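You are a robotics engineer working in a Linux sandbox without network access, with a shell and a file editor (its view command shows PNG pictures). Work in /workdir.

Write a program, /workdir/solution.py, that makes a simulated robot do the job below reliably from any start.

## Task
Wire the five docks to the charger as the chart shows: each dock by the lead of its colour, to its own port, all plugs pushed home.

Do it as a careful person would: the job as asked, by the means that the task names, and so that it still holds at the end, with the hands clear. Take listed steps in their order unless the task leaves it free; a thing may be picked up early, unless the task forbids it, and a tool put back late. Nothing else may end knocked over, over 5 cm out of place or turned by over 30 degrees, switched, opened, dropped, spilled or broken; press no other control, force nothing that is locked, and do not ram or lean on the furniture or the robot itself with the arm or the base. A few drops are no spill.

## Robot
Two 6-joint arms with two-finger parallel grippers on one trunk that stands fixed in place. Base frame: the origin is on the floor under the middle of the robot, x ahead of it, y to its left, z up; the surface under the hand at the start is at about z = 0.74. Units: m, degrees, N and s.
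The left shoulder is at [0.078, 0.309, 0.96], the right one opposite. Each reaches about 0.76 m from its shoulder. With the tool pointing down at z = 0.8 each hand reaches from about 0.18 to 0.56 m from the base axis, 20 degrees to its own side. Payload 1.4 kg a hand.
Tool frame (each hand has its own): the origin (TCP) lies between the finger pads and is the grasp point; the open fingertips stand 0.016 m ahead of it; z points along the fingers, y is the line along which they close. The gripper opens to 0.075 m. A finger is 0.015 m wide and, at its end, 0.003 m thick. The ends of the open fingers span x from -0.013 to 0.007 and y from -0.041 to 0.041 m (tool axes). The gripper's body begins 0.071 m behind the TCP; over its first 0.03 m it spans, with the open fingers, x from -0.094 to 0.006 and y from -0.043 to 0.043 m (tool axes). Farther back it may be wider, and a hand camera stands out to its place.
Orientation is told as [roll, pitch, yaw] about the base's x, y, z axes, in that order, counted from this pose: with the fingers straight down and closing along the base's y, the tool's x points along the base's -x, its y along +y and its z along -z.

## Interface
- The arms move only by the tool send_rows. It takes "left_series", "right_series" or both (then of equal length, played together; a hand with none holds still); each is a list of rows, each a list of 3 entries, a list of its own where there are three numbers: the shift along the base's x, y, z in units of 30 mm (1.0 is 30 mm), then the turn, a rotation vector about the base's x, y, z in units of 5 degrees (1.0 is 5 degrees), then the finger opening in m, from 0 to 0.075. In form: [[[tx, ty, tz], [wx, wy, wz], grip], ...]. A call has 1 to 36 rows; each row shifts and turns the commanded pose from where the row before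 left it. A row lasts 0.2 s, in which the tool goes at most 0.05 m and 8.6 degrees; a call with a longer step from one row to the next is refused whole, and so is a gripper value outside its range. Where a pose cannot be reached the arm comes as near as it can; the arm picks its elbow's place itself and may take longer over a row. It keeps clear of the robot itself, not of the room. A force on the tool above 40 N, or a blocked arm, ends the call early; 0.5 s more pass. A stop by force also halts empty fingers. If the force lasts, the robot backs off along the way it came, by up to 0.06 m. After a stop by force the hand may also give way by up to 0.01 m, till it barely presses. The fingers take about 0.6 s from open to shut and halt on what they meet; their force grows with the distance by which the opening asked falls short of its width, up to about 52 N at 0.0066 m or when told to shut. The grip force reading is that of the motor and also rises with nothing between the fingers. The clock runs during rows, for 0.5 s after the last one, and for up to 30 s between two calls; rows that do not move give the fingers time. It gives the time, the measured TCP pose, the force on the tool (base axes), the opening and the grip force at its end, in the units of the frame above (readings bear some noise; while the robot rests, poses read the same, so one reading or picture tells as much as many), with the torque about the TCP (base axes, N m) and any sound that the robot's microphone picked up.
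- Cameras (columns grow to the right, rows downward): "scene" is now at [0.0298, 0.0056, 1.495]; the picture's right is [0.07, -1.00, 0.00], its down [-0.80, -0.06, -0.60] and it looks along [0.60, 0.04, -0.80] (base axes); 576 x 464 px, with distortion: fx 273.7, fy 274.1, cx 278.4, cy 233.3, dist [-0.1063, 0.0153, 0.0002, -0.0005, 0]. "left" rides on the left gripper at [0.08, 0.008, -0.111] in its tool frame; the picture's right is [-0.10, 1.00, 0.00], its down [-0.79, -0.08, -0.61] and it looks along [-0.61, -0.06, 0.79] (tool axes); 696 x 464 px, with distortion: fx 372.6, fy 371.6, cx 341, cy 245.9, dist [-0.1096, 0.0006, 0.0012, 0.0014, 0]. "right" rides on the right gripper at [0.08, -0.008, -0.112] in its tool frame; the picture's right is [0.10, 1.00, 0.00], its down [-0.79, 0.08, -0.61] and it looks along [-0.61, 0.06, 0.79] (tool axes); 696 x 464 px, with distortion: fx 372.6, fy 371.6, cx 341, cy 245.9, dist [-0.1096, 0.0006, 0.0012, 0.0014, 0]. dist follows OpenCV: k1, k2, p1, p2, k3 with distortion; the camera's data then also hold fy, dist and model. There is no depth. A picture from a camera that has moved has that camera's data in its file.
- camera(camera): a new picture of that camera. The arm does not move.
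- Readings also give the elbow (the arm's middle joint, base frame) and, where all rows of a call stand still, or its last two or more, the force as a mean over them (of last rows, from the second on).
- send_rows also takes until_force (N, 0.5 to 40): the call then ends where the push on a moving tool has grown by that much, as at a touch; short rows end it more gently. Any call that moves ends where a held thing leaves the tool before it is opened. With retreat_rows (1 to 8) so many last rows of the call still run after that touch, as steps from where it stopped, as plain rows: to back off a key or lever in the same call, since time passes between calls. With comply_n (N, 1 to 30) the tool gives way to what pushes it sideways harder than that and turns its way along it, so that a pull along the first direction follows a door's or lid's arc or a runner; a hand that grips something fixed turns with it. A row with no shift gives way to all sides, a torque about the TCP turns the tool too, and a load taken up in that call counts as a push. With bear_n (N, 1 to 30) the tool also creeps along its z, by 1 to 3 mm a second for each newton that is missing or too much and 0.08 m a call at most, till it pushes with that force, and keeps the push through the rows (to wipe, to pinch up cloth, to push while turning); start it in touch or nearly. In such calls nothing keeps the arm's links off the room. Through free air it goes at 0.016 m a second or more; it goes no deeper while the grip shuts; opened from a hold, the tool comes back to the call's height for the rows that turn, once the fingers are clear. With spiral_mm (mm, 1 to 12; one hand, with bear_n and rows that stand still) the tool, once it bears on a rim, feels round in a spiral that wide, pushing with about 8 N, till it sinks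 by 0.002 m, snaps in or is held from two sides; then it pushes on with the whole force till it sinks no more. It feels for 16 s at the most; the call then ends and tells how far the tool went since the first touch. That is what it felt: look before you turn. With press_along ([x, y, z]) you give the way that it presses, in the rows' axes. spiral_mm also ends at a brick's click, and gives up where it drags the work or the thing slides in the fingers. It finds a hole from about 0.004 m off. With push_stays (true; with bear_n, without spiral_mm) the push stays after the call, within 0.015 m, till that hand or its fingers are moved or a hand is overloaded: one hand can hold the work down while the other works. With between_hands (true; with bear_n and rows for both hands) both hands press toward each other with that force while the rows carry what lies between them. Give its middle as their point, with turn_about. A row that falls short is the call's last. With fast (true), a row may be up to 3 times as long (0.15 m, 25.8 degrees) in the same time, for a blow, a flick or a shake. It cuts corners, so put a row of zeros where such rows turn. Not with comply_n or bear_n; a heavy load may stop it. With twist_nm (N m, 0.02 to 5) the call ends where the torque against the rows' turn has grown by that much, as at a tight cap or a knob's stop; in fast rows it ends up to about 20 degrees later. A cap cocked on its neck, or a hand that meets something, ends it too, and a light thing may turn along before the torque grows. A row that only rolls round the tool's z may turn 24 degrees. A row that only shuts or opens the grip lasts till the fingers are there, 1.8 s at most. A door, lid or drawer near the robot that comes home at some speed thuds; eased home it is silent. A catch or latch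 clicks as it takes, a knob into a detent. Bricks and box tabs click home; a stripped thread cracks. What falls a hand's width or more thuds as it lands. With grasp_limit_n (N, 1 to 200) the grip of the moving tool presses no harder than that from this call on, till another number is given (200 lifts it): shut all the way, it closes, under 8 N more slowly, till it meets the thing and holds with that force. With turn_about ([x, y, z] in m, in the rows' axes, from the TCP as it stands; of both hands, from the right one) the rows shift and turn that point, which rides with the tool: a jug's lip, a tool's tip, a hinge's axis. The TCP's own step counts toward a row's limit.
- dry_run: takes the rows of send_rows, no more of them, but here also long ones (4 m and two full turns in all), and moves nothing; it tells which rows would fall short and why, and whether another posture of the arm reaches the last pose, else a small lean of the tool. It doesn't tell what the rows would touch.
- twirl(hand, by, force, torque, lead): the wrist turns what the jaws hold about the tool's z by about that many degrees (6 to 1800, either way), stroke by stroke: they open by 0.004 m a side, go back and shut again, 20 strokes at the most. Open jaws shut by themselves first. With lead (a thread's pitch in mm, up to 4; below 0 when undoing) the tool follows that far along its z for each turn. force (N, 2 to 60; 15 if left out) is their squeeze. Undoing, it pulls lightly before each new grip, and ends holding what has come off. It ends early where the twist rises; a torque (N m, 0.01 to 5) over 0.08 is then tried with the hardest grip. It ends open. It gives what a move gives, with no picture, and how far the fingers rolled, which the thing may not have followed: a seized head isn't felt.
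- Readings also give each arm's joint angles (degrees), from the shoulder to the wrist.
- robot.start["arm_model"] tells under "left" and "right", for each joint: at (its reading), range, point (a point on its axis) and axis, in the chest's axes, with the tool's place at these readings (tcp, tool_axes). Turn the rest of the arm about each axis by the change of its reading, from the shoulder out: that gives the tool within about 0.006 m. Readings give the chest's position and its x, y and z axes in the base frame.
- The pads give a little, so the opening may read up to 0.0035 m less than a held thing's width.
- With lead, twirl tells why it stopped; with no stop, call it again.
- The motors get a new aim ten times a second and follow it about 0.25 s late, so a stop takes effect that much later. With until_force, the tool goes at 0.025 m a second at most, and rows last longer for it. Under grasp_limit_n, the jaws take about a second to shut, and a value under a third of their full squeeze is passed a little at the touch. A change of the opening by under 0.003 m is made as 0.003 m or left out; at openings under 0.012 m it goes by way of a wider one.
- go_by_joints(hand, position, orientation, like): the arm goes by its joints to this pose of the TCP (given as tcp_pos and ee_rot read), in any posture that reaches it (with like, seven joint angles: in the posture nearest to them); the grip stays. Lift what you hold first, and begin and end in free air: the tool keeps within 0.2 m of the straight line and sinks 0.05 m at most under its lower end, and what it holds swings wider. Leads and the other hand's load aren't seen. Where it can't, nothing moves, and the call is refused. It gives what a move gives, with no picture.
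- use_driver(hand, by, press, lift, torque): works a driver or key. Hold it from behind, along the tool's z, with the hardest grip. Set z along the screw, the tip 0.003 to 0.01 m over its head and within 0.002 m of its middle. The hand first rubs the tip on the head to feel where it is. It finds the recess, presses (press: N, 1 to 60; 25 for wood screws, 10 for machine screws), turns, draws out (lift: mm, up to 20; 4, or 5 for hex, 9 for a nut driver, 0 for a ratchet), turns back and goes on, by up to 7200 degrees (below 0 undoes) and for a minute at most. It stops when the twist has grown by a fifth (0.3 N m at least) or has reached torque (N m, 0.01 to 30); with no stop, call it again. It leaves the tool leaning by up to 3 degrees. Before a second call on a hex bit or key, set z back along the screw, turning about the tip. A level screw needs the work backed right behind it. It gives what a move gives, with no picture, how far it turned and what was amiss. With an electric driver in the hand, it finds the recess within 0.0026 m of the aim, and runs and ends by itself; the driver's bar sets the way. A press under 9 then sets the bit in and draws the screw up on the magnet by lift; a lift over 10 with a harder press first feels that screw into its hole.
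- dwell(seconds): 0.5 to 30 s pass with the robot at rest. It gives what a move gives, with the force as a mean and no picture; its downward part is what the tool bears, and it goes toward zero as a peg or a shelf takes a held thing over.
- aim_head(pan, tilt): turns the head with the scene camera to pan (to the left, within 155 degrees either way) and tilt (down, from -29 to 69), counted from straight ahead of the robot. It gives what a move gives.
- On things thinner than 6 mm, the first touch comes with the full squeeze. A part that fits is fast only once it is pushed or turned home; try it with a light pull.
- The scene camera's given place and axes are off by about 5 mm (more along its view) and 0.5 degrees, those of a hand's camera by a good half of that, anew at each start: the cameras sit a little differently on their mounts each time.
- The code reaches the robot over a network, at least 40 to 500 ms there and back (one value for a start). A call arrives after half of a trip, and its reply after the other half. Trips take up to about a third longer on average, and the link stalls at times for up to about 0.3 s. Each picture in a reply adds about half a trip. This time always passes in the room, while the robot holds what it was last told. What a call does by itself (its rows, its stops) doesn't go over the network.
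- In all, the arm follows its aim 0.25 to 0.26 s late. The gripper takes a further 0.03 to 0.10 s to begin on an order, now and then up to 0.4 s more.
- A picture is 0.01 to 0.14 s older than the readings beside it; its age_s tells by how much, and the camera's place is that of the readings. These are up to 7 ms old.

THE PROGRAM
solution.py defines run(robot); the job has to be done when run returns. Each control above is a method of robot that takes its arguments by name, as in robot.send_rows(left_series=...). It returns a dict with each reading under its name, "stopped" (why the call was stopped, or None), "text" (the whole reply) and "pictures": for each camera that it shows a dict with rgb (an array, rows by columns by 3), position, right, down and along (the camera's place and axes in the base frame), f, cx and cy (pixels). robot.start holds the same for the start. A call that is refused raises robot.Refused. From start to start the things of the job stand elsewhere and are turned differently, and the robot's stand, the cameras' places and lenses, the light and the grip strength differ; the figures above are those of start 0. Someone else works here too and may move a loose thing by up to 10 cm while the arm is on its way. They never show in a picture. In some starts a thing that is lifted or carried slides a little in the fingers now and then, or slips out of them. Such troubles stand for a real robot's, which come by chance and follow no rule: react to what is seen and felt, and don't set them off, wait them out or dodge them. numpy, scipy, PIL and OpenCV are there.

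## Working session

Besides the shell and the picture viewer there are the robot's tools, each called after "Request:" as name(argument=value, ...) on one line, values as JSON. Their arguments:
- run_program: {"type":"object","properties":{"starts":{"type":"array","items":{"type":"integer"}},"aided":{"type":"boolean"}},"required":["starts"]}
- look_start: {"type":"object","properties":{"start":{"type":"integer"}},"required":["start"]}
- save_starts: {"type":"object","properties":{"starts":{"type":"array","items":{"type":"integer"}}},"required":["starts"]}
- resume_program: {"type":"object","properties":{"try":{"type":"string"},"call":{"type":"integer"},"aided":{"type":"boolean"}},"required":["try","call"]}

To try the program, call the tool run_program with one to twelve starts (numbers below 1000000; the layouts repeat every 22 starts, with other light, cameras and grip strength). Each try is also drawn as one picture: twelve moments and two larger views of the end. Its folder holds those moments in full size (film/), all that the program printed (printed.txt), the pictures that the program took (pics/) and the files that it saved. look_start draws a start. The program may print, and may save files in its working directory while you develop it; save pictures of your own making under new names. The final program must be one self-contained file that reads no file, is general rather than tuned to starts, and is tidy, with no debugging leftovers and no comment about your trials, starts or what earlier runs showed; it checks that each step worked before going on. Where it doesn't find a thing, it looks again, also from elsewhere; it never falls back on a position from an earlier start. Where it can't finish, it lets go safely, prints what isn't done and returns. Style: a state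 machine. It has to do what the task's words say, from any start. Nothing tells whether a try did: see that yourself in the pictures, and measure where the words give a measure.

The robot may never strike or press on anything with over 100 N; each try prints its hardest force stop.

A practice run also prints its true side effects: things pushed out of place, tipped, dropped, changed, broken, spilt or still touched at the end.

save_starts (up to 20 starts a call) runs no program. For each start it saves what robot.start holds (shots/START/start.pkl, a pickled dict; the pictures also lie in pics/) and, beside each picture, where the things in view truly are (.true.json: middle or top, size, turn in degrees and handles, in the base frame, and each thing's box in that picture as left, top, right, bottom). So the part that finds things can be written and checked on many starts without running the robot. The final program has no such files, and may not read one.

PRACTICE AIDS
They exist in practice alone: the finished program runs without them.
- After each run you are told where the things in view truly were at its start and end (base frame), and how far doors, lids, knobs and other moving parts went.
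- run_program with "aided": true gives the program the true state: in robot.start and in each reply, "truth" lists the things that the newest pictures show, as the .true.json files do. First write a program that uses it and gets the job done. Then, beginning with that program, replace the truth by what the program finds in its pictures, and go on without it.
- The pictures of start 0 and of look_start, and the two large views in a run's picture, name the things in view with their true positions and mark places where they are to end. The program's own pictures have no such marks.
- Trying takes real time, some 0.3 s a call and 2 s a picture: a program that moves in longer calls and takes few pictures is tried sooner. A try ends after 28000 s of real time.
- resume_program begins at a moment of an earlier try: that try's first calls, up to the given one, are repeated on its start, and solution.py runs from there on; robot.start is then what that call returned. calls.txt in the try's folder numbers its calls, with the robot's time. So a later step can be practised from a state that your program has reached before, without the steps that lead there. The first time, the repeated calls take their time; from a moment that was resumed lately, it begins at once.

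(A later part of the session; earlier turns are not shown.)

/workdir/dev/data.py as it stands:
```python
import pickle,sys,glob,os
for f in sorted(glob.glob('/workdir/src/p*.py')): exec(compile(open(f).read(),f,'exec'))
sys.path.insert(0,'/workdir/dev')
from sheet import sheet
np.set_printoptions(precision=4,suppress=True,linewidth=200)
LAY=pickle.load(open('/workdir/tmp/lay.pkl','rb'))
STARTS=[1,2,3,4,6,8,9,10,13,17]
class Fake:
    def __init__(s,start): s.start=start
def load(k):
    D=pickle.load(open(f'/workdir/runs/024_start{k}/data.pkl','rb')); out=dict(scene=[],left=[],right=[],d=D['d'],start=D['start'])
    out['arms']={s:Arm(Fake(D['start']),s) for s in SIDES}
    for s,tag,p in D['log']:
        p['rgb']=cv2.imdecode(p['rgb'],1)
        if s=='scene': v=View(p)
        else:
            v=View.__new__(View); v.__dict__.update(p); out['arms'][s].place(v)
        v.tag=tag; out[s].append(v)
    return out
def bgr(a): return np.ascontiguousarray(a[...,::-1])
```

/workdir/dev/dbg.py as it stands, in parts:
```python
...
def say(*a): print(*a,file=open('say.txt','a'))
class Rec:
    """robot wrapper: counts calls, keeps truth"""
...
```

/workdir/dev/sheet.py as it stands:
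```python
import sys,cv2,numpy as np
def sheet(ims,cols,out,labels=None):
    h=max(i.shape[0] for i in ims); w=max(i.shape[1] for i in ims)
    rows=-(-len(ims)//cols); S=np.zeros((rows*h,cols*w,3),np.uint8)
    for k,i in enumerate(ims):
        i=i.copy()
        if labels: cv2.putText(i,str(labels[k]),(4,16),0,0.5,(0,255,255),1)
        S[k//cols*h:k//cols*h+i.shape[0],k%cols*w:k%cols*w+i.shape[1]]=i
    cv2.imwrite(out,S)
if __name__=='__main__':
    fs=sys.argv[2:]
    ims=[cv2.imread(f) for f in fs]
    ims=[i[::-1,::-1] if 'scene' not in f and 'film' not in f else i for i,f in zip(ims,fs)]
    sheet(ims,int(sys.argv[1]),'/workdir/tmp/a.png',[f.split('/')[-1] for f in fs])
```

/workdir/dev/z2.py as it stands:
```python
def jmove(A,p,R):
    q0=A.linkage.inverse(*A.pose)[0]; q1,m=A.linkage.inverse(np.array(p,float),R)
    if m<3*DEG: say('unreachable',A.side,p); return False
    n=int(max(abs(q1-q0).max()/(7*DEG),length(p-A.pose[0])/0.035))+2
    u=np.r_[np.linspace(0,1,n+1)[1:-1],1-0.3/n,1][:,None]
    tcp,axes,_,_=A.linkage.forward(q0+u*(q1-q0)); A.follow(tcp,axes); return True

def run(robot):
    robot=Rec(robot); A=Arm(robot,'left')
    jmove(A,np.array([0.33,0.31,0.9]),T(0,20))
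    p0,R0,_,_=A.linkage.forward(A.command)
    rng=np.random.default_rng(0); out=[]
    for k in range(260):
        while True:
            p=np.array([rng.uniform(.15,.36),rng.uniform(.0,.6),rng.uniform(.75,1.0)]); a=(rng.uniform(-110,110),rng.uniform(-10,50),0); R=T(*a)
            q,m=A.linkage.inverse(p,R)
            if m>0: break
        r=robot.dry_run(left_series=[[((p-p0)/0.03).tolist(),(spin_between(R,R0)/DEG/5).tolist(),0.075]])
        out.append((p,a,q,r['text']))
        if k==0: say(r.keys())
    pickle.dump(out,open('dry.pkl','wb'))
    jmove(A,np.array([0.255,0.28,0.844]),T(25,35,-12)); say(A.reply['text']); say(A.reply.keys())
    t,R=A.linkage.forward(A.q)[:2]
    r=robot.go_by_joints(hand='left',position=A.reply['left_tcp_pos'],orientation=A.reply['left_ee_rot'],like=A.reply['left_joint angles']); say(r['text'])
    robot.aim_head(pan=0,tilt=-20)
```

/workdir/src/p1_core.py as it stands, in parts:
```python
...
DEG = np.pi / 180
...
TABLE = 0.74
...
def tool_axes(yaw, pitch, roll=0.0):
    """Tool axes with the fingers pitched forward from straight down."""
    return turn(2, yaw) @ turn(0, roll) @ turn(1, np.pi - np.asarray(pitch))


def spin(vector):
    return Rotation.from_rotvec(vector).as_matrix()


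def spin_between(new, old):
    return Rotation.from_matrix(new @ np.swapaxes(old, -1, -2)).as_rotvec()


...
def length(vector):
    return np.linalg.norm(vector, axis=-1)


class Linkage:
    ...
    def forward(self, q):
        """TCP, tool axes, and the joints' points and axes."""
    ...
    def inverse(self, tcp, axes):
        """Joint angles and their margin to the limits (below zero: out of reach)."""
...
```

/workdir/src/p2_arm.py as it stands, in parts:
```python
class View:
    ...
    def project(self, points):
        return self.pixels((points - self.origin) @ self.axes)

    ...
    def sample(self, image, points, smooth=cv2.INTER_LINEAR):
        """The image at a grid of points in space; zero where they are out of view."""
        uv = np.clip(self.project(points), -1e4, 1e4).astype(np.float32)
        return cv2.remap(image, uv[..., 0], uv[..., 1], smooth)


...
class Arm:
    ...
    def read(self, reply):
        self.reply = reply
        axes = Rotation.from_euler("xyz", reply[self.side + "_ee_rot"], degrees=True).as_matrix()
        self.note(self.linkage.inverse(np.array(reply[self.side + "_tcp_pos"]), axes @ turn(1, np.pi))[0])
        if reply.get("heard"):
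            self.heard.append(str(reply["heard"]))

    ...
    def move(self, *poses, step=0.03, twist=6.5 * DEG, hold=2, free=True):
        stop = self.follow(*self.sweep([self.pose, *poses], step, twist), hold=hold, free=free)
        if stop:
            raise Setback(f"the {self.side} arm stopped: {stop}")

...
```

```bash
cd /workdir && cut -c1-420 runs/025_start9/say.txt | grep -v "^right_\|truth\|^chest\|^head"; python3 - <<'EOF'
import pickle,collections,re,numpy as np
o=pickle.load(open('/workdir/runs/025_start9/dry.pkl','rb'))
c=collections.Counter(re.sub(r'-?\d+\.?\d*','N',t)[:260] for *_,t in o)
for k,n in c.most_common(8): print(n,repr(k))
EOF
```

```text
clock: 105.8
left_tcp_pos: [0.2611, 0.2793, 0.8482]
left_ee_rot: [-15.1, -35.0, 33.5]
left_contact_force: [2.9, 2.0, 1.9]
left_mean force: [2.79, 2.43, 2.12]
left_wrist_torque: [-0.03, 0.11, -0.05]
left_width: 0.0751
left_grip_force: 0.1
left_joint angles: [6.8, -38.2, 0.0, 166.1, 15.3, 99.2, 32.4]
left_elbow: [-0.082, 0.3172, 1.168]
left joints allow a turn about the tool's z of: [120.0, -50.0]
dict_keys(['stopped', 'text', 'clock', 'left_tcp_pos', 'left_ee_rot', 'left_contact_force', 'left_mean force', 'left_wrist_torque', 'left_width', 'left_grip_force', 'left_joint angles', 'left_elbow', 'right_tcp_pos', 'right_ee_rot', 'right_contact_force', 'right_mean force', 'right_wrist_torque', 'right_width', 'right_grip_force', 'right_joint angles', 'right_elbow', "left joints allow a turn about the tool's z of", 
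clock: 106.9
left_tcp_pos: [0.2612, 0.2795, 0.8482]
left_ee_rot: [-15.2, -35.0, 33.5]
left_contact_force: [-0.7, 0.4, 0.1]
left_wrist_torque: [0.02, -0.02, -0.03]
left_width: 0.0751
left_grip_force: 0.0
left_joint angles: [6.8, -38.1, 0.0, 166.1, 15.3, 99.1, 32.4]
left_elbow: [-0.082, 0.3172, 1.168]
223 'every row is in reach'
18 "left hand would fall short: row N (row N: the arm would meet the robot's body; short by N m and N degrees; no clear posture reaches the last pose from here; it does with the tool turned by [N, N, N] degrees about the base axes)"
14 "left hand would fall short: row N (row N: the arm would meet the robot's body; short by N m and N degrees; no clear posture reaches the last pose from here)"
5 "left hand would fall short: row N (row N: the arm would meet the robot's body; short by N m and N degrees; another posture of the arm reaches the last pose)"
```

```bash
cd /workdir && python3 - <<'EOF'
exec(open('dev/data.py').read())
import re
o=pickle.load(open('/workdir/runs/025_start9/dry.pkl','rb'))
D=load(9); K=D['arms']['left'].linkage
print(K.base,K.shoulder,K.links,K.tool)
rows=[]
for p,a,q,t in o:
    tcp,R,P,H=K.forward(q); cam=tcp+R@[0.08,0.008,-0.111]
    bad='short' in t
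    m=re.search(r'short by ([\d.]+) m and ([\d.]+)',t)
    rows.append((bad,p,a,q,cam,P[4],P[3],m.groups() if m else None))
for bad,p,a,q,cam,w,j4,m in sorted(rows,key=lambda r:length(r[4][:2]-K.base[:2])):
    if bad or length(cam[:2]-K.base[:2])<0.085: print('BAD' if bad else ' ok',p.round(2),np.round(a[:2]),(q/DEG).round(0),'cam',cam.round(2),'r %.3f'%length(cam[:2]-K.base[:2]),'wr %.3f'%length(w[:2]-K.base[:2]),m)
EOF
```

```text
[0.06 0.3  0.96] 0.01997198037251187 [0.264  0.2522 0.074 ] [ 0.044  -0.      0.1663]
BAD [0.19 0.24 0.94] [-13.  25.] [-31. -46. 129.  73.  82. -16.] cam [0.07 0.27 1.  ] r 0.032 wr 0.112 ('0.079', '6.0')
BAD [0.22 0.24 0.97] [-14.  43.] [-25. -57. 131.  64.  82.  -8.] cam [0.09 0.28 0.99] r 0.036 wr 0.090 ('0.064', '11.0')
BAD [0.17 0.18 0.91] [-51.  32.] [-45. -50. 138.  60.  93.   4.] cam [0.09 0.29 0.96] r 0.037 wr 0.108 ('0.109', '27.0')
BAD [0.15 0.38 0.83] [28.  5.] [ 39. -19. 143.  51.  91.  10.] cam [0.07 0.34 0.93] r 0.045 wr 0.148 ('0.119', '18.0')
BAD [0.24 0.37 0.92] [19. 34.] [ 22. -43. 134.  55.  92.   3.] cam [0.11 0.33 0.97] r 0.063 wr 0.133 ('0.039', '8.0')
 ok [0.22 0.42 1.  ] [44. 44.] [ 29. -49. 123.  62.  79. -11.] cam [0.12 0.33 1.02] r 0.066 wr 0.116 None
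BAD [0.22 0.2  0.96] [-10.  47.] [-48. -53. 134.  59.  63. -28.] cam [0.09 0.24 0.97] r 0.070 wr 0.106 ('0.077', '13.0')
BAD [0.15 0.43 0.92] [35. 31.] [ 64. -46. 135.  64. 105.  26.] cam [0.04 0.37 0.97] r 0.070 wr 0.117 ('0.129', '21.0')
BAD [0.24 0.23 0.78] [-16.  27.] [-24.  -9. 154.   8.  86.  -7.] cam [0.12 0.27 0.84] r 0.071 wr 0.155 ('0.037', '3.0')
BAD [0.15 0.43 0.93] [32. 27.] [ 60. -42. 130.  68. 102.  25.] cam [0.05 0.37 0.99] r 0.072 wr 0.126 ('0.115', '17.0')
 ok [0.21 0.22 0.92] [-40.  22.] [-24. -34. 127.  65.  96.  15.] cam [0.13 0.31 1.  ] r 0.072 wr 0.152 None
 ok [0.18 0.16 0.97] [-39.  19.] [-52. -27. 114.  75.  86. -12.] cam [0.1  0.23 1.05] r 0.077 wr 0.174 None
 ok [0.21 0.36 0.84] [52. 26.] [ 14. -31. 147.  44.  74. -35.] cam [0.13 0.27 0.9 ] r 0.079 wr 0.136 None
BAD [0.15 0.14 0.97] [-33.  46.] [-80. -49. 129.  64.  58. -37.] cam [0.05 0.22 0.99] r 0.079 wr 0.112 ('0.158', '25.0')
BAD [0.17 0.32 0.79] [68. -9.] [ 32.  -1. 144.  44.  95. -35.] cam [0.13 0.27 0.91] r 0.082 wr 0.157 ('0.057', '20.0')
 ok [0.19 0.24 0.98] [14. 25.] [-36. -40. 117.  86.  72. -47.] cam [0.07 0.22 1.04] r 0.083 wr 0.119 None
BAD [0.17 0.15 0.89] [-23.  50.] [-82. -47. 146.  49.  49. -47.] cam [0.04 0.21 0.9 ] r 0.092 wr 0.115 ('0.153', '23.0')
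BAD [0.15 0.36 0.77] [82. 48.] [ -21.   -3.  161.   36.   44. -108.] cam [0.13 0.23 0.79] r 0.097 wr 0.085 ('0.097', '36.0')
BAD [0.17 0.23 0.83] [15. 29.] [-52. -38. 151.  55.  63. -65.] cam [0.04 0.2  0.89] r 0.099 wr 0.106 ('0.125', '10.0')
BAD [0.16 0.11 0.77] [-37.  31.] [-69.  -2. 152.   2.  74. -29.] cam [0.06 0.19 0.83] r 0.106 wr 0.169 ('0.127', '17.0')
BAD [0.15 0.35 0.8 ] [105.  -4.] [ 51. -14. 150.  46.  93. -53.] cam [0.16 0.28 0.91] r 0.107 wr 0.128 ('0.075', '38.0')
BAD [0.18 0.34 0.94] [78. 42.] [-17. -37. 127.  94.  49. -97.] cam [0.14 0.22 0.97] r 0.119 wr 0.108 ('0.003', '2.0')
BAD [0.17 0.15 0.95] [-11.  43.] [-75. -37. 127.  69.  52. -57.] cam [0.04 0.18 0.98] r 0.120 wr 0.141 ('0.126', '12.0')
BAD [0.18 0.41 0.84] [91. 35.] [ 23. -28. 147.  46.  58. -64.] cam [0.18 0.28 0.88] r 0.120 wr 0.137 ('0.033', '16.0')
BAD [0.18 0.37 0.82] [-25.   0.] [ 18. -11. 141.  50.  90.  44.] cam [0.11 0.41 0.93] r 0.121 wr 0.163 ('0.019', '3.0')
BAD [0.17 0.1  0.87] [-31.  40.] [-74. -28. 142.  35.  64. -35.] cam [0.06 0.18 0.91] r 0.121 wr 0.166 ('0.155', '21.0')
BAD [0.29 0.4  0.77] [18. 34.] [ 24.   5. 150.  -9.  93.   5.] cam [0.16 0.36 0.82] r 0.123 wr 0.192 ('0.048', '6.0')
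BAD [0.15 0.22 0.77] [34.  6.] [-31.  -8. 153.  32.  84. -64.] cam [0.07 0.17 0.87] r 0.126 wr 0.131 ('0.069', '10.0')
BAD [0.16 0.13 0.77] [-77.  -3.] [-62.  17. 127.  39.  89.  14.] cam [0.15 0.21 0.89] r 0.129 wr 0.244 ('0.095', '27.0')
BAD [0.19 0.23 0.77] [50. -5.] [ -8.   6. 145.  31.  94. -58.] cam [0.14 0.18 0.88] r 0.138 wr 0.166 ('0.034', '9.0')
BAD [0.23 0.13 0.85] [-13.  50.] [-64. -22. 149.  16.  54. -38.] cam [0.1  0.17 0.86] r 0.139 wr 0.167 ('0.016', '2.0')
BAD [0.15 0.56 0.83] [75. 48.] [ 68. -12. 152.  -8.  84.  -5.] cam [0.11 0.43 0.85] r 0.139 wr 0.182 ('0.073', '18.0')
BAD [0.24 0.53 0.77] [46. 37.] [ 53.  12. 144. -12.  95.   6.] cam [0.14 0.44 0.81] r 0.161 wr 0.223 ('0.092', '17.0')
BAD [0.29 0.26 0.78] [36. 35.] [-23.   2. 143.  14.  61. -54.] cam [0.18 0.19 0.83] r 0.165 wr 0.198 ('0.03', '8.0')
BAD [0.17 0.28 0.83] [-109.   21.] [ -4. -27. 146.  67. 110. 107.] cam [0.21 0.38 0.9 ] r 0.172 wr 0.113 ('0.049', '28.0')
BAD [0.19 0.45 0.77] [-16.  14.] [ 49.   5. 139.  29. 102.  64.] cam [0.09 0.49 0.86] r 0.188 wr 0.197 ('0.022', '2.0')
BAD [0.19 0.37 0.75] [-85.  -0.] [  9.   3. 152.  24.  90.  94.] cam [0.2  0.45 0.86] r 0.199 wr 0.139 ('0.054', '22.0')
BAD [0.28 0.11 0.78] [ 1. 39.] [-52.  12. 137.   5.  60. -46.] cam [0.15 0.12 0.82] r 0.199 wr 0.238 ('0.079', '5.0')
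BAD [0.23 0.08 0.78] [ 5. 24.] [-57.  15. 125.  28.  69. -59.] cam [0.11 0.08 0.85] r 0.227 wr 0.264 ('0.048', '1.0')
BAD [0.21 0.48 0.8 ] [-26.  30.] [ 61.   8. 129.  42. 120.  87.] cam [0.1  0.55 0.85] r 0.249 wr 0.231 ('0.022', '3.0')
BAD [0.18 0.   0.85] [-14.  22.] [-72.  11. 108.  48.  72. -55.] cam [0.07 0.04 0.93] r 0.261 wr 0.308 ('0.012', '1.0')
BAD [0.26 0.04 0.84] [14. 49.] [-68.  17. 113.  42.  42. -78.] cam [0.13 0.02 0.85] r 0.290 wr 0.301 ('0.046', '5.0')
```

```bash
cd /workdir && python3 - <<'EOF'
exec(open('dev/data.py').read())
import re
o=pickle.load(open('/workdir/runs/025_start9/dry.pkl','rb'))
D=load(9); K=D['arms']['left'].linkage
T=lambda y,p,r=0: tool_axes(y*DEG,p*DEG,r*DEG)
p0=np.array([0.33,0.31,0.9]);R0=T(0,20)
bad=[];ok=[]
for p,a,q,t in o:
    R=T(*a); m=re.search(r'short by ([\d.]+) m and ([\d.]+)',t)
    if m:
        u=1-float(m[1])/length(p-p0); pp=p0+u*(p-p0); RR=spin(u*spin_between(R,R0))@R0
        bad.append((pp,pp+RR@[0.08,0.008,-0.111],K.inverse(pp,RR)[0]/DEG,float(m[2]),(1-u)*length(spin_between(R,R0))/DEG))
    else: ok.append((p,p+R@[0.08,0.008,-0.111],q/DEG))
for pp,c,q,a,b in sorted(bad,key=lambda r:r[1][2]): print('stop tcp',pp.round(3),'cam',c.round(3),'r %.3f'%length(c[:2]-K.base[:2]),q.round(0),a,round(b))
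print()
for p,c,q in sorted(ok,key=lambda r:r[1][2]):
    if (c[0]<0.21 and c[2]<0.9) or (p[0]<0.22 and p[2]<0.82): print('ok tcp',p.round(3),'cam',c.round(3),'r %.3f'%length(c[:2]-K.base[:2]))
EOF
```

```text
stop tcp [0.299 0.269 0.81 ] cam [0.184 0.217 0.863] r 0.150 [-16.  -5. 140.  21.  68. -39.] 8.0 9
stop tcp [0.221 0.466 0.807] cam [0.112 0.524 0.866] r 0.230 [ 56.   3. 131.  40. 118.  79.] 3.0 3
stop tcp [0.302 0.37  0.81 ] cam [0.178 0.35  0.866] r 0.129 [ 17.  -5. 142.  14.  92.   4.] 6.0 7
stop tcp [0.27  0.452 0.816] cam [0.158 0.394 0.869] r 0.136 [ 36.  -6. 141.  13.  92.   6.] 17.0 17
stop tcp [0.249 0.121 0.799] cam [0.132 0.121 0.869] r 0.193 [-48.   6. 130.  29.  72. -50.] 1.0 1
stop tcp [0.295 0.18  0.82 ] cam [0.168 0.186 0.87 ] r 0.157 [-33.  -4. 138.  19.  72. -30.] 5.0 6
stop tcp [0.258 0.245 0.806] cam [0.142 0.279 0.871] r 0.085 [-16. -13. 147.  20.  89.  -3.] 3.0 4
stop tcp [0.201 0.436 0.784] cam [0.101 0.47  0.871] r 0.175 [ 44.   1. 139.  32. 102.  58.] 2.0 2
stop tcp [0.274 0.087 0.847] cam [0.141 0.067 0.872] r 0.247 [-60.   6. 122.  36.  49. -65.] 5.0 5
stop tcp [0.236 0.14  0.856] cam [0.105 0.178 0.872] r 0.130 [-58. -25. 149.  19.  58. -35.] 2.0 2
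stop tcp [0.23  0.34  0.829] cam [0.137 0.248 0.873] r 0.093 [ -6. -27. 150.  37.  59. -45.] 36.0 37
stop tcp [0.194 0.501 0.847] cam [0.118 0.391 0.877] r 0.108 [ 52. -25. 150.  14.  84.  -2.] 18.0 19
stop tcp [0.233 0.199 0.828] cam [0.124 0.25  0.892] r 0.081 [-31. -21. 145.  29.  86. -10.] 17.0 17
stop tcp [0.229 0.352 0.792] cam [0.191 0.432 0.896] r 0.186 [  7.  -4. 142.  37.  93.  70.] 22.0 23
stop tcp [0.21  0.245 0.787] cam [0.145 0.201 0.899] r 0.130 [ -6.   1. 140.  38.  92. -48.] 9.0 9
stop tcp [0.21  0.395 0.85 ] cam [0.172 0.274 0.9  ] r 0.115 [ 17. -27. 143.  47.  62. -54.] 16.0 16
stop tcp [0.204 0.245 0.807] cam [0.11  0.214 0.902] r 0.099 [-17. -13. 144.  41.  84. -40.] 10.0 10
stop tcp [0.219 0.194 0.815] cam [0.164 0.264 0.919] r 0.110 [-39.  -0. 131.  43.  88.  12.] 27.0 27
stop tcp [0.211 0.285 0.847] cam [0.199 0.398 0.923] r 0.170 [  1. -23. 139.  60. 111.  80.] 28.0 29
stop tcp [0.183 0.013 0.854] cam [0.073 0.049 0.927] r 0.251 [-70.   9. 110.  48.  72. -54.] 1.0 1
stop tcp [0.192 0.364 0.826] cam [0.117 0.403 0.934] r 0.117 [ 16. -12. 138.  51.  91.  39.] 3.0 3
stop tcp [0.214 0.317 0.823] cam [0.15  0.269 0.934] r 0.095 [ 18.  -7. 136.  49.  93. -30.] 20.0 21
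stop tcp [0.218 0.334 0.835] cam [0.167 0.26  0.938] r 0.114 [ 24. -15. 139.  50.  91. -43.] 38.0 39
stop tcp [0.271 0.28  0.875] cam [0.153 0.276 0.946] r 0.096 [ -7. -21. 133.  46.  85. -12.] 10.0 11
stop tcp [0.263 0.224 0.889] cam [0.145 0.261 0.949] r 0.094 [-21. -27. 134.  45.  87.  -8.] 21.0 22
stop tcp [0.274 0.255 0.898] cam [0.152 0.281 0.954] r 0.094 [-12. -29. 133.  45.  89.  -4.] 23.0 25
stop tcp [0.254 0.339 0.868] cam [0.15  0.327 0.957] r 0.094 [ 12. -15. 129.  52.  91.   0.] 18.0 18
stop tcp [0.254 0.25  0.905] cam [0.148 0.308 0.97 ] r 0.088 [-11. -29. 131.  54.  97.  11.] 27.0 28
stop tcp [0.183 0.343 0.943] cam [0.143 0.216 0.973] r 0.118 [-17. -37. 127.  93.  49. -94.] 2.0 2
stop tcp [0.269 0.348 0.915] cam [0.147 0.329 0.973] r 0.091 [ 13. -30. 130.  51.  90.   1.] 8.0 8
stop tcp [0.257 0.36  0.908] cam [0.14  0.338 0.976] r 0.089 [ 17. -27. 129.  54.  90.   3.] 21.0 21
stop tcp [0.273 0.255 0.929] cam [0.146 0.275 0.976] r 0.089 [-14. -35. 130.  51.  86.  -7.] 13.0 14
stop tcp [0.26  0.237 0.923] cam [0.136 0.256 0.979] r 0.088 [-20. -33. 129.  54.  83. -14.] 12.0 14
stop tcp [0.264 0.247 0.925] cam [0.145 0.283 0.982] r 0.086 [-13. -32. 128.  54.  91.  -2.] 25.0 26
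stop tcp [0.247 0.365 0.914] cam [0.132 0.342 0.984] r 0.084 [ 19. -28. 127.  58.  91.   4.] 17.0 18
stop tcp [0.269 0.273 0.938] cam [0.144 0.298 0.987] r 0.084 [ -7. -36. 128.  55.  91.   0.] 11.0 12
stop tcp [0.254 0.271 0.92 ] cam [0.139 0.293 0.991] r 0.080 [ -9. -29. 126.  60.  89.  -2.] 6.0 7

ok tcp [0.276 0.577 0.768] cam [0.148 0.585 0.814] r 0.299
ok tcp [0.306 0.511 0.785] cam [0.207 0.424 0.82 ] r 0.192
ok tcp [0.284 0.505 0.822] cam [0.149 0.502 0.845] r 0.220
ok tcp [0.307 0.03  0.817] cam [0.194 0.101 0.849] r 0.240
ok tcp [0.15  0.534 0.834] cam [0.025 0.483 0.853] r 0.186
ok tcp [0.257 0.391 0.834] cam [0.186 0.507 0.857] r 0.242
ok tcp [0.27  0.472 0.768] cam [0.197 0.544 0.858] r 0.280
ok tcp [0.192 0.558 0.8  ] cam [0.073 0.537 0.865] r 0.238
ok tcp [0.333 0.167 0.852] cam [0.197 0.171 0.866] r 0.188
ok tcp [0.245 0.237 0.808] cam [0.167 0.141 0.867] r 0.192
ok tcp [0.235 0.119 0.773] cam [0.142 0.098 0.872] r 0.218
ok tcp [0.31  0.513 0.783] cam [0.206 0.514 0.872] r 0.259
ok tcp [0.259 0.278 0.822] cam [0.202 0.391 0.874] r 0.169
ok tcp [0.266 0.017 0.802] cam [0.155 0.047 0.876] r 0.270
ok tcp [0.244 0.244 0.827] cam [0.187 0.354 0.885] r 0.138
ok tcp [0.206 0.517 0.818] cam [0.108 0.451 0.886] r 0.158
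ok tcp [0.276 0.474 0.797] cam [0.204 0.546 0.888] r 0.285
ok tcp [0.283 0.298 0.791] cam [0.202 0.245 0.888] r 0.153
ok tcp [0.227 0.229 0.811] cam [0.158 0.31  0.897] r 0.098
ok tcp [0.291 0.427 0.885] cam [0.157 0.452 0.899] r 0.180
ok tcp [0.202 0.516 0.794] cam [0.127 0.53  0.908] r 0.239
```

```bash
cd /workdir && python3 - <<'EOF'
s=open('dev/z1.py').read()
s=s[:s.index('def run(')]+'''
def run(robot):
    robot=Rec(robot); A=Arm(robot,'left')
    out=[]
    for y in (0.05,0.29,0.43):
        jmove(A,np.array([0.33,y,0.9]),T(0,30)); jmove(A,np.array([0.345,y,0.80]),T(0,44))
        p0,R0,_,_=A.linkage.forward(A.command)
        for pitch in (36,44,50):
          for z in (0.755,0.783,0.81):
            p1=np.array([0.36,y,z]); R=T(0,pitch); p=np.array([0.25,y,z])
            r=robot.dry_run(left_series=[[((p1-p0)/0.03).tolist(),(spin_between(R,R0)/DEG/5).tolist(),0.016],[((p-p1)/0.03).tolist(),[0,0,0],0.016]])
            say(y,pitch,z,r['text'][27:110])
        for yaw in (90,-90):
          for w in (0.033,0.075):
            p1=np.array([0.3,y,0.757]); R=T(yaw,0); p=np.array([0.15,y,0.757])
            r=robot.dry_run(left_series=[[((p1-p0)/0.03).tolist(),(spin_between(R,R0)/DEG/5).tolist(),w],[((p-p1)/0.03).tolist(),[0,0,0],w]])
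            say(y,'yaw',yaw,w,r['text'][27:110])
    jmove(A,np.array([0.33,0.1,0.85]),T(0,40)); A.move((np.array([0.33,0.1,0.81]),T(0,40))); A.move((np.array([0.28,0.1,0.81]),T(0,40)))
    say(A.reply['text'][:400]); say([k for k in A.reply.keys() if not k.startswith(('left_','right_'))],(A.command-A.q)/DEG)
    robot.aim_head(pan=0,tilt=-20)
'''
open('dev/z2.py','w').write(s)
EOF
cat src/p1_core.py src/p2_arm.py dev/dbg.py dev/z2.py > solution.py
```

```text
(no output)
```

Request:
run_program(starts=[9], aided=true)

```text
start 9: the program ran to its end; ended at 44 s after 49 calls; force stops 0; side effects: none; picture: runs/026_start9/film.png
truly, at the start (base frame, m): blue lead middle [0.33, 0.121, 0.742]; blue flat plug middle [0.291, 0.364, 0.745], turned 8.0 degrees; blue small plug middle [0.369, -0.121, 0.745], turned -171.0 degrees; green lead middle [0.251, 0.069, 0.743]; green flat plug middle [0.246, 0.314, 0.745], turned -1.0 degrees; green small plug middle [0.218, -0.166, 0.745], turned 157.0 degrees; pink lead middle [0.383, -0.025, 0.742]; pink flat plug middle [0.379, 0.221, 0.745], turned 1.0 degrees; pink small plug middle [0.386, -0.271, 0.745], turned -179.0 degrees; yellow lead middle [0.243, -0.028, 0.742]; yellow flat plug middle [0.222, 0.215, 0.745], turned 4.0 degrees; yellow small plug middle [0.261, -0.272, 0.745], turned -180.0 degrees; red lead middle [0.319, -0.027, 0.743]; red flat plug middle [0.329, 0.219, 0.746], turned -4.0 degrees; red small plug middle [0.319, -0.272, 0.745], turned -179.0 degrees; cordless face brush middle [0.513, -0.2, 0.865], turned -90.0 degrees
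truly, at the end (base frame, m): blue lead middle [0.33, 0.121, 0.742]; blue flat plug middle [0.291, 0.364, 0.745], turned 8.0 degrees; blue small plug middle [0.369, -0.121, 0.745], turned -171.0 degrees; green lead middle [0.251, 0.069, 0.743]; green flat plug middle [0.246, 0.314, 0.745], turned -1.0 degrees; green small plug middle [0.218, -0.166, 0.745], turned 157.0 degrees; pink lead middle [0.383, -0.025, 0.742]; pink flat plug middle [0.379, 0.221, 0.745], turned 1.0 degrees; pink small plug middle [0.386, -0.271, 0.745], turned -179.0 degrees; yellow lead middle [0.243, -0.028, 0.742]; yellow flat plug middle [0.222, 0.215, 0.745], turned 4.0 degrees; yellow small plug middle [0.261, -0.272, 0.745], turned -180.0 degrees; red lead middle [0.319, -0.027, 0.743]; red flat plug middle [0.329, 0.219, 0.746], turned -4.0 degrees; red small plug middle [0.319, -0.272, 0.745], turned -179.0 degrees; cordless face brush middle [0.513, -0.2, 0.865], turned -90.0 degrees
```

```bash
cd /workdir && sed -e "s/the arm would meet the robot's body/BODY/" runs/026_start9/say.txt | cut -c1-330
```

```text
0.05 36 0.755  row 2 (row 2: BODY; short by 0.068 m and 0.0 degree
0.05 36 0.783  row 2 (row 2: BODY; short by 0.07 m and 0.0 degrees
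0.05 36 0.81  row 2 (row 2: BODY; short by 0.07 m and 0.0 degrees
0.05 44 0.755  row 2 (row 2: BODY; short by 0.07 m and 0.0 degrees
0.05 44 0.783  row 2 (row 2: BODY; short by 0.074 m and 0.0 degree
0.05 44 0.81  row 2 (row 2: BODY; short by 0.074 m and 0.0 degree
0.05 50 0.755  row 2 (row 2: BODY; short by 0.049 m and 0.0 degree
0.05 50 0.783  row 2 (row 2: BODY; short by 0.074 m and 0.0 degree
0.05 50 0.81  row 2 (row 2: BODY; short by 0.074 m and 0.0 degree
0.05 yaw 90 0.033  row 1, 2 (row 1: joint 6 at its end (1 is at the shoulder); short by 0.012 m and 1
0.05 yaw 90 0.075  row 1, 2 (row 1: joint 6 at its end (1 is at the shoulder); short by 0.012 m and 1
0.05 yaw -90 0.033  row 2 (row 2: BODY; short by 0.077 m and 0.0 degree
0.05 yaw -90 0.075  row 2 (row 2: BODY; short by 0.077 m and 0.0 degree
0.29 36 0.755  row 2 (row 2: BODY; short by 0.068 m and 0.0 degree
0.29 36 0.783  row 2 (row 2: BODY; short by 0.07 m and 0.0 degrees
0.29 36 0.81  row 2 (row 2: BODY; short by 0.07 m and 0.0 degrees
0.29 44 0.755  row 2 (row 2: BODY; short by 0.07 m and 0.0 degrees
0.29 44 0.783  row 2 (row 2: BODY; short by 0.074 m and 0.0 degree
0.29 44 0.81  row 2 (row 2: BODY; short by 0.074 m and 0.0 degree
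0.29 50 0.755  row 2 (row 2: joint 3 at its end (1 is at the shoulder); short by 0.067 m and 0.0 
0.29 50 0.783  row 2 (row 2: joint 3 at its end (1 is at the shoulder); short by 0.074 m and 0.0 
0.29 50 0.81  row 2 (row 2: BODY; short by 0.074 m and 0.0 degree
0.29 yaw 90 0.033  row 2 (row 2: BODY; short by 0.076 m and 0.0 degree
0.29 yaw 90 0.075  row 2 (row 2: BODY; short by 0.076 m and 0.0 degree
0.29 yaw -90 0.033  row 2 (row 2: BODY; short by 0.077 m and 0.0 degree
0.29 yaw -90 0.075  row 2 (row 2: BODY; short by 0.077 m and 0.0 degree
0.43 36 0.755  row 2 (row 2: BODY; short by 0.07 m and 0.0 degrees
0.43 36 0.783  row 2 (row 2: BODY; short by 0.07 m and 0.0 degrees
0.43 36 0.81  row 2 (row 2: BODY; short by 0.07 m and 0.0 degrees
0.43 44 0.755  row 2 (row 2: BODY; short by 0.071 m and 0.0 degree
0.43 44 0.783  row 2 (row 2: BODY; short by 0.074 m and 0.0 degree
0.43 44 0.81  row 2 (row 2: BODY; short by 0.074 m and 0.0 degree
0.43 50 0.755  row 2 (row 2: BODY; short by 0.045 m and 0.0 degree
0.43 50 0.783  row 2 (row 2: BODY; short by 0.074 m and 0.0 degree
0.43 50 0.81  row 2 (row 2: BODY; short by 0.075 m and 0.0 degree
0.43 yaw 90 0.033  row 2 (row 2: BODY; short by 0.077 m and 0.0 degree
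0.43 yaw 90 0.075  row 2 (row 2: BODY; short by 0.077 m and 0.0 degree
0.43 yaw -90 0.033  row 2 (row 2: BODY; short by 0.077 m and 0.0 degree
0.43 yaw -90 0.075  row 2 (row 2: BODY; short by 0.077 m and 0.0 degree
clock: 41.6
left_tcp_pos: [0.3238, 0.098, 0.8086]
left_ee_rot: [-0.8, -39.7, 0.8]
left_contact_force: [3.1, -2.6, -1.7]
left_wrist_torque: [0.01, 0.03, -0.09]
left_width: 0.0751
left_grip_force: 0.2
left_joint angles: [46.4, 11.8, 0.0, 140.7, -2.5, 117.3, 39.4]
left_elbow: [0.1111, 0.246, 1.218]
left hand out of reach, approached as far as the arm can: row 1 (row 1: the arm would meet the robot's 
['stopped', 'text', 'clock', 'left hand out of reach, approached as far as the arm can', "left joints allow a turn about the tool's z of", 'chest position', 'chest axes', 'head pan, tilt', 'truth', 'pictures'] [-7.7555 -6.6895  5.9192  4.0736 -4.7333 -7.2906]
```

```bash
cd /workdir && python3 - <<'EOF'
exec(open('dev/data.py').read())
# colour statistics in head views: table, dock white, plugs
for k in STARTS:
    D=load(k); v=D['scene'][0]; T=LAY[k]['T']; d=D['d']; rgb=v.rgb.astype(np.float32)
    g=np.stack(np.meshgrid(np.arange(.3,.5,.003),np.arange(-.3,.3,.003),[TABLE],indexing='ij'),-1)[:,:,0]
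    tab=np.median(v.sample(rgb,g).reshape(-1,3),0)
    g=np.array([[[.485,y+e,z] for y in(.38,.29,-.39,-.48) for e in(-.015,0,.015)] for z in(.755,.76)])+d
    wh=np.median(v.sample(rgb,g).reshape(-1,3),0)
    ch=np.median(v.sample(rgb,np.array([[[.565,y,.755] for y in np.arange(-.08,.08,.01)]])+d)[0],0)
    o='%2d tab %s white %s chg %s rel %s'%(k,tab.round(),wh.round(),ch.round(),(tab/wh).round(2))
    for c in('red','pink','yellow','green','blue'):
        t=T.get(c+' flat plug'); u=v.project(np.array(t['centre'])); x,y=np.round(u).astype(int); P=rgb[y-5:y+6,x-6:x+7].reshape(-1,3)/wh
        C=P/P.sum(1,keepdims=True); tc=tab/wh/(tab/wh).sum(); i=np.argsort(-length(C-tc))[:12]; o+=' %s%s'%(c[0],(P[i].mean(0)*100).round().astype(int))
    print(o)
EOF
```

```text
 1 tab [125. 138. 149.] white [82. 91. 92.] chg [75. 88. 97.] rel [1.52 1.52 1.61] r[259  68  52] p[269 148 175] y[308 233  40] g[ 85 190  92] b[ 58  99 191]
 2 tab [115. 127. 141.] white [140. 137. 134.] chg [28. 30. 34.] rel [0.82 0.93 1.05] r[132  36  30] p[119  70  88] y[158 136  26] g[ 42 109  57] b[23 42 88]
 3 tab [ 92. 114. 131.] white [115. 129. 135.] chg [25. 35. 44.] rel [0.8  0.88 0.97] r[111  28  22] p[109  60  74] y[166 138  20] g[33 91 44] b[ 20  52 110]
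 4 tab [117. 120. 126.] white [111. 109. 104.] chg [68. 73. 77.] rel [1.05 1.1  1.21] r[168  44  35] p[157  93 116] y[203 168  24] g[ 54 137  67] b[ 41  84 164]
 6 tab [114. 118. 121.] white [137. 133. 120.] chg [29. 28. 29.] rel [0.83 0.89 1.01] r[109  31  28] p[104  61  76] y[149 121  23] g[30 76 37] b[ 33  60 125]
 8 tab [ 95. 103. 116.] white [112. 112. 114.] chg [20. 22. 26.] rel [0.85 0.92 1.02] r[152  39  33] p[132  74  93] y[191 155  28] g[33 84 40] b[ 31  65 136]
 9 tab [ 92. 100. 107.] white [64. 66. 64.] chg [66. 75. 80.] rel [1.44 1.51 1.66] r[229  52  37] p[246 130 159] y[133  94   8] g[30 94 39] b[ 42  97 202]
10 tab [137. 151. 160.] white [163. 161. 157.] chg [28. 29. 33.] rel [0.84 0.94 1.02] r[128  37  31] p[137  89 110] y[148 127  27] g[ 45 110  60] b[ 31  57 111]
13 tab [114. 122. 131.] white [124. 123. 119.] chg [23. 25. 29.] rel [0.92 0.99 1.1 ] r[153  39  31] p[142  81 105] y[179 148  17] g[ 46 123  60] b[20 38 80]
17 tab [121. 134. 156.] white [156. 159. 167.] chg [26. 30. 36.] rel [0.78 0.84 0.93] r[111  30  26] p[118  69  85] y[147 122  25] g[34 83 43] b[ 21  48 103]
```

```bash
cd /workdir && python3 - <<'EOF'
exec(open('dev/data.py').read())
def grid(xs,ys,z): return np.stack(np.broadcast_arrays(xs[:,None],ys[None],z),-1)
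ims=[]
for k in (1,6,9,13):
    D=load(k); v=D['scene'][0]; d=D['d']
    xs=np.arange(.12,.8,.0025); ys=np.arange(-.8,.8,.0025); g=grid(xs,ys,TABLE)
    m=v.sample(v.rgb.astype(np.float32),g); L=np.log(m+4)
    tab=np.median(L[(abs(g[...,0]-.38)<.08)&(abs(g[...,1])<.3)],0); R=L-tab
    warm=R[...,0]-R[...,2]; grn=R[...,1]-(R[...,0]+R[...,2])/2; lum=R.mean(-1)
    out=np.hstack([bgr(m),cv2.applyColorMap(np.clip(128+warm*400,0,255).astype(np.uint8),cv2.COLORMAP_JET)]).astype(np.uint8)
    for y in(.38,.29,-.39,-.48):
        for o in (0,len(ys)): cv2.circle(out,(int((y+d[1]-ys[0])/.0025)+o,int((.485+d[0]-xs[0])/.0025)),2,(0,0,0),-1)
    ims.append(out[::-1,::-1])
sheet(ims,1,'tmp/a.png')
EOF
```

```text
(no output)
```

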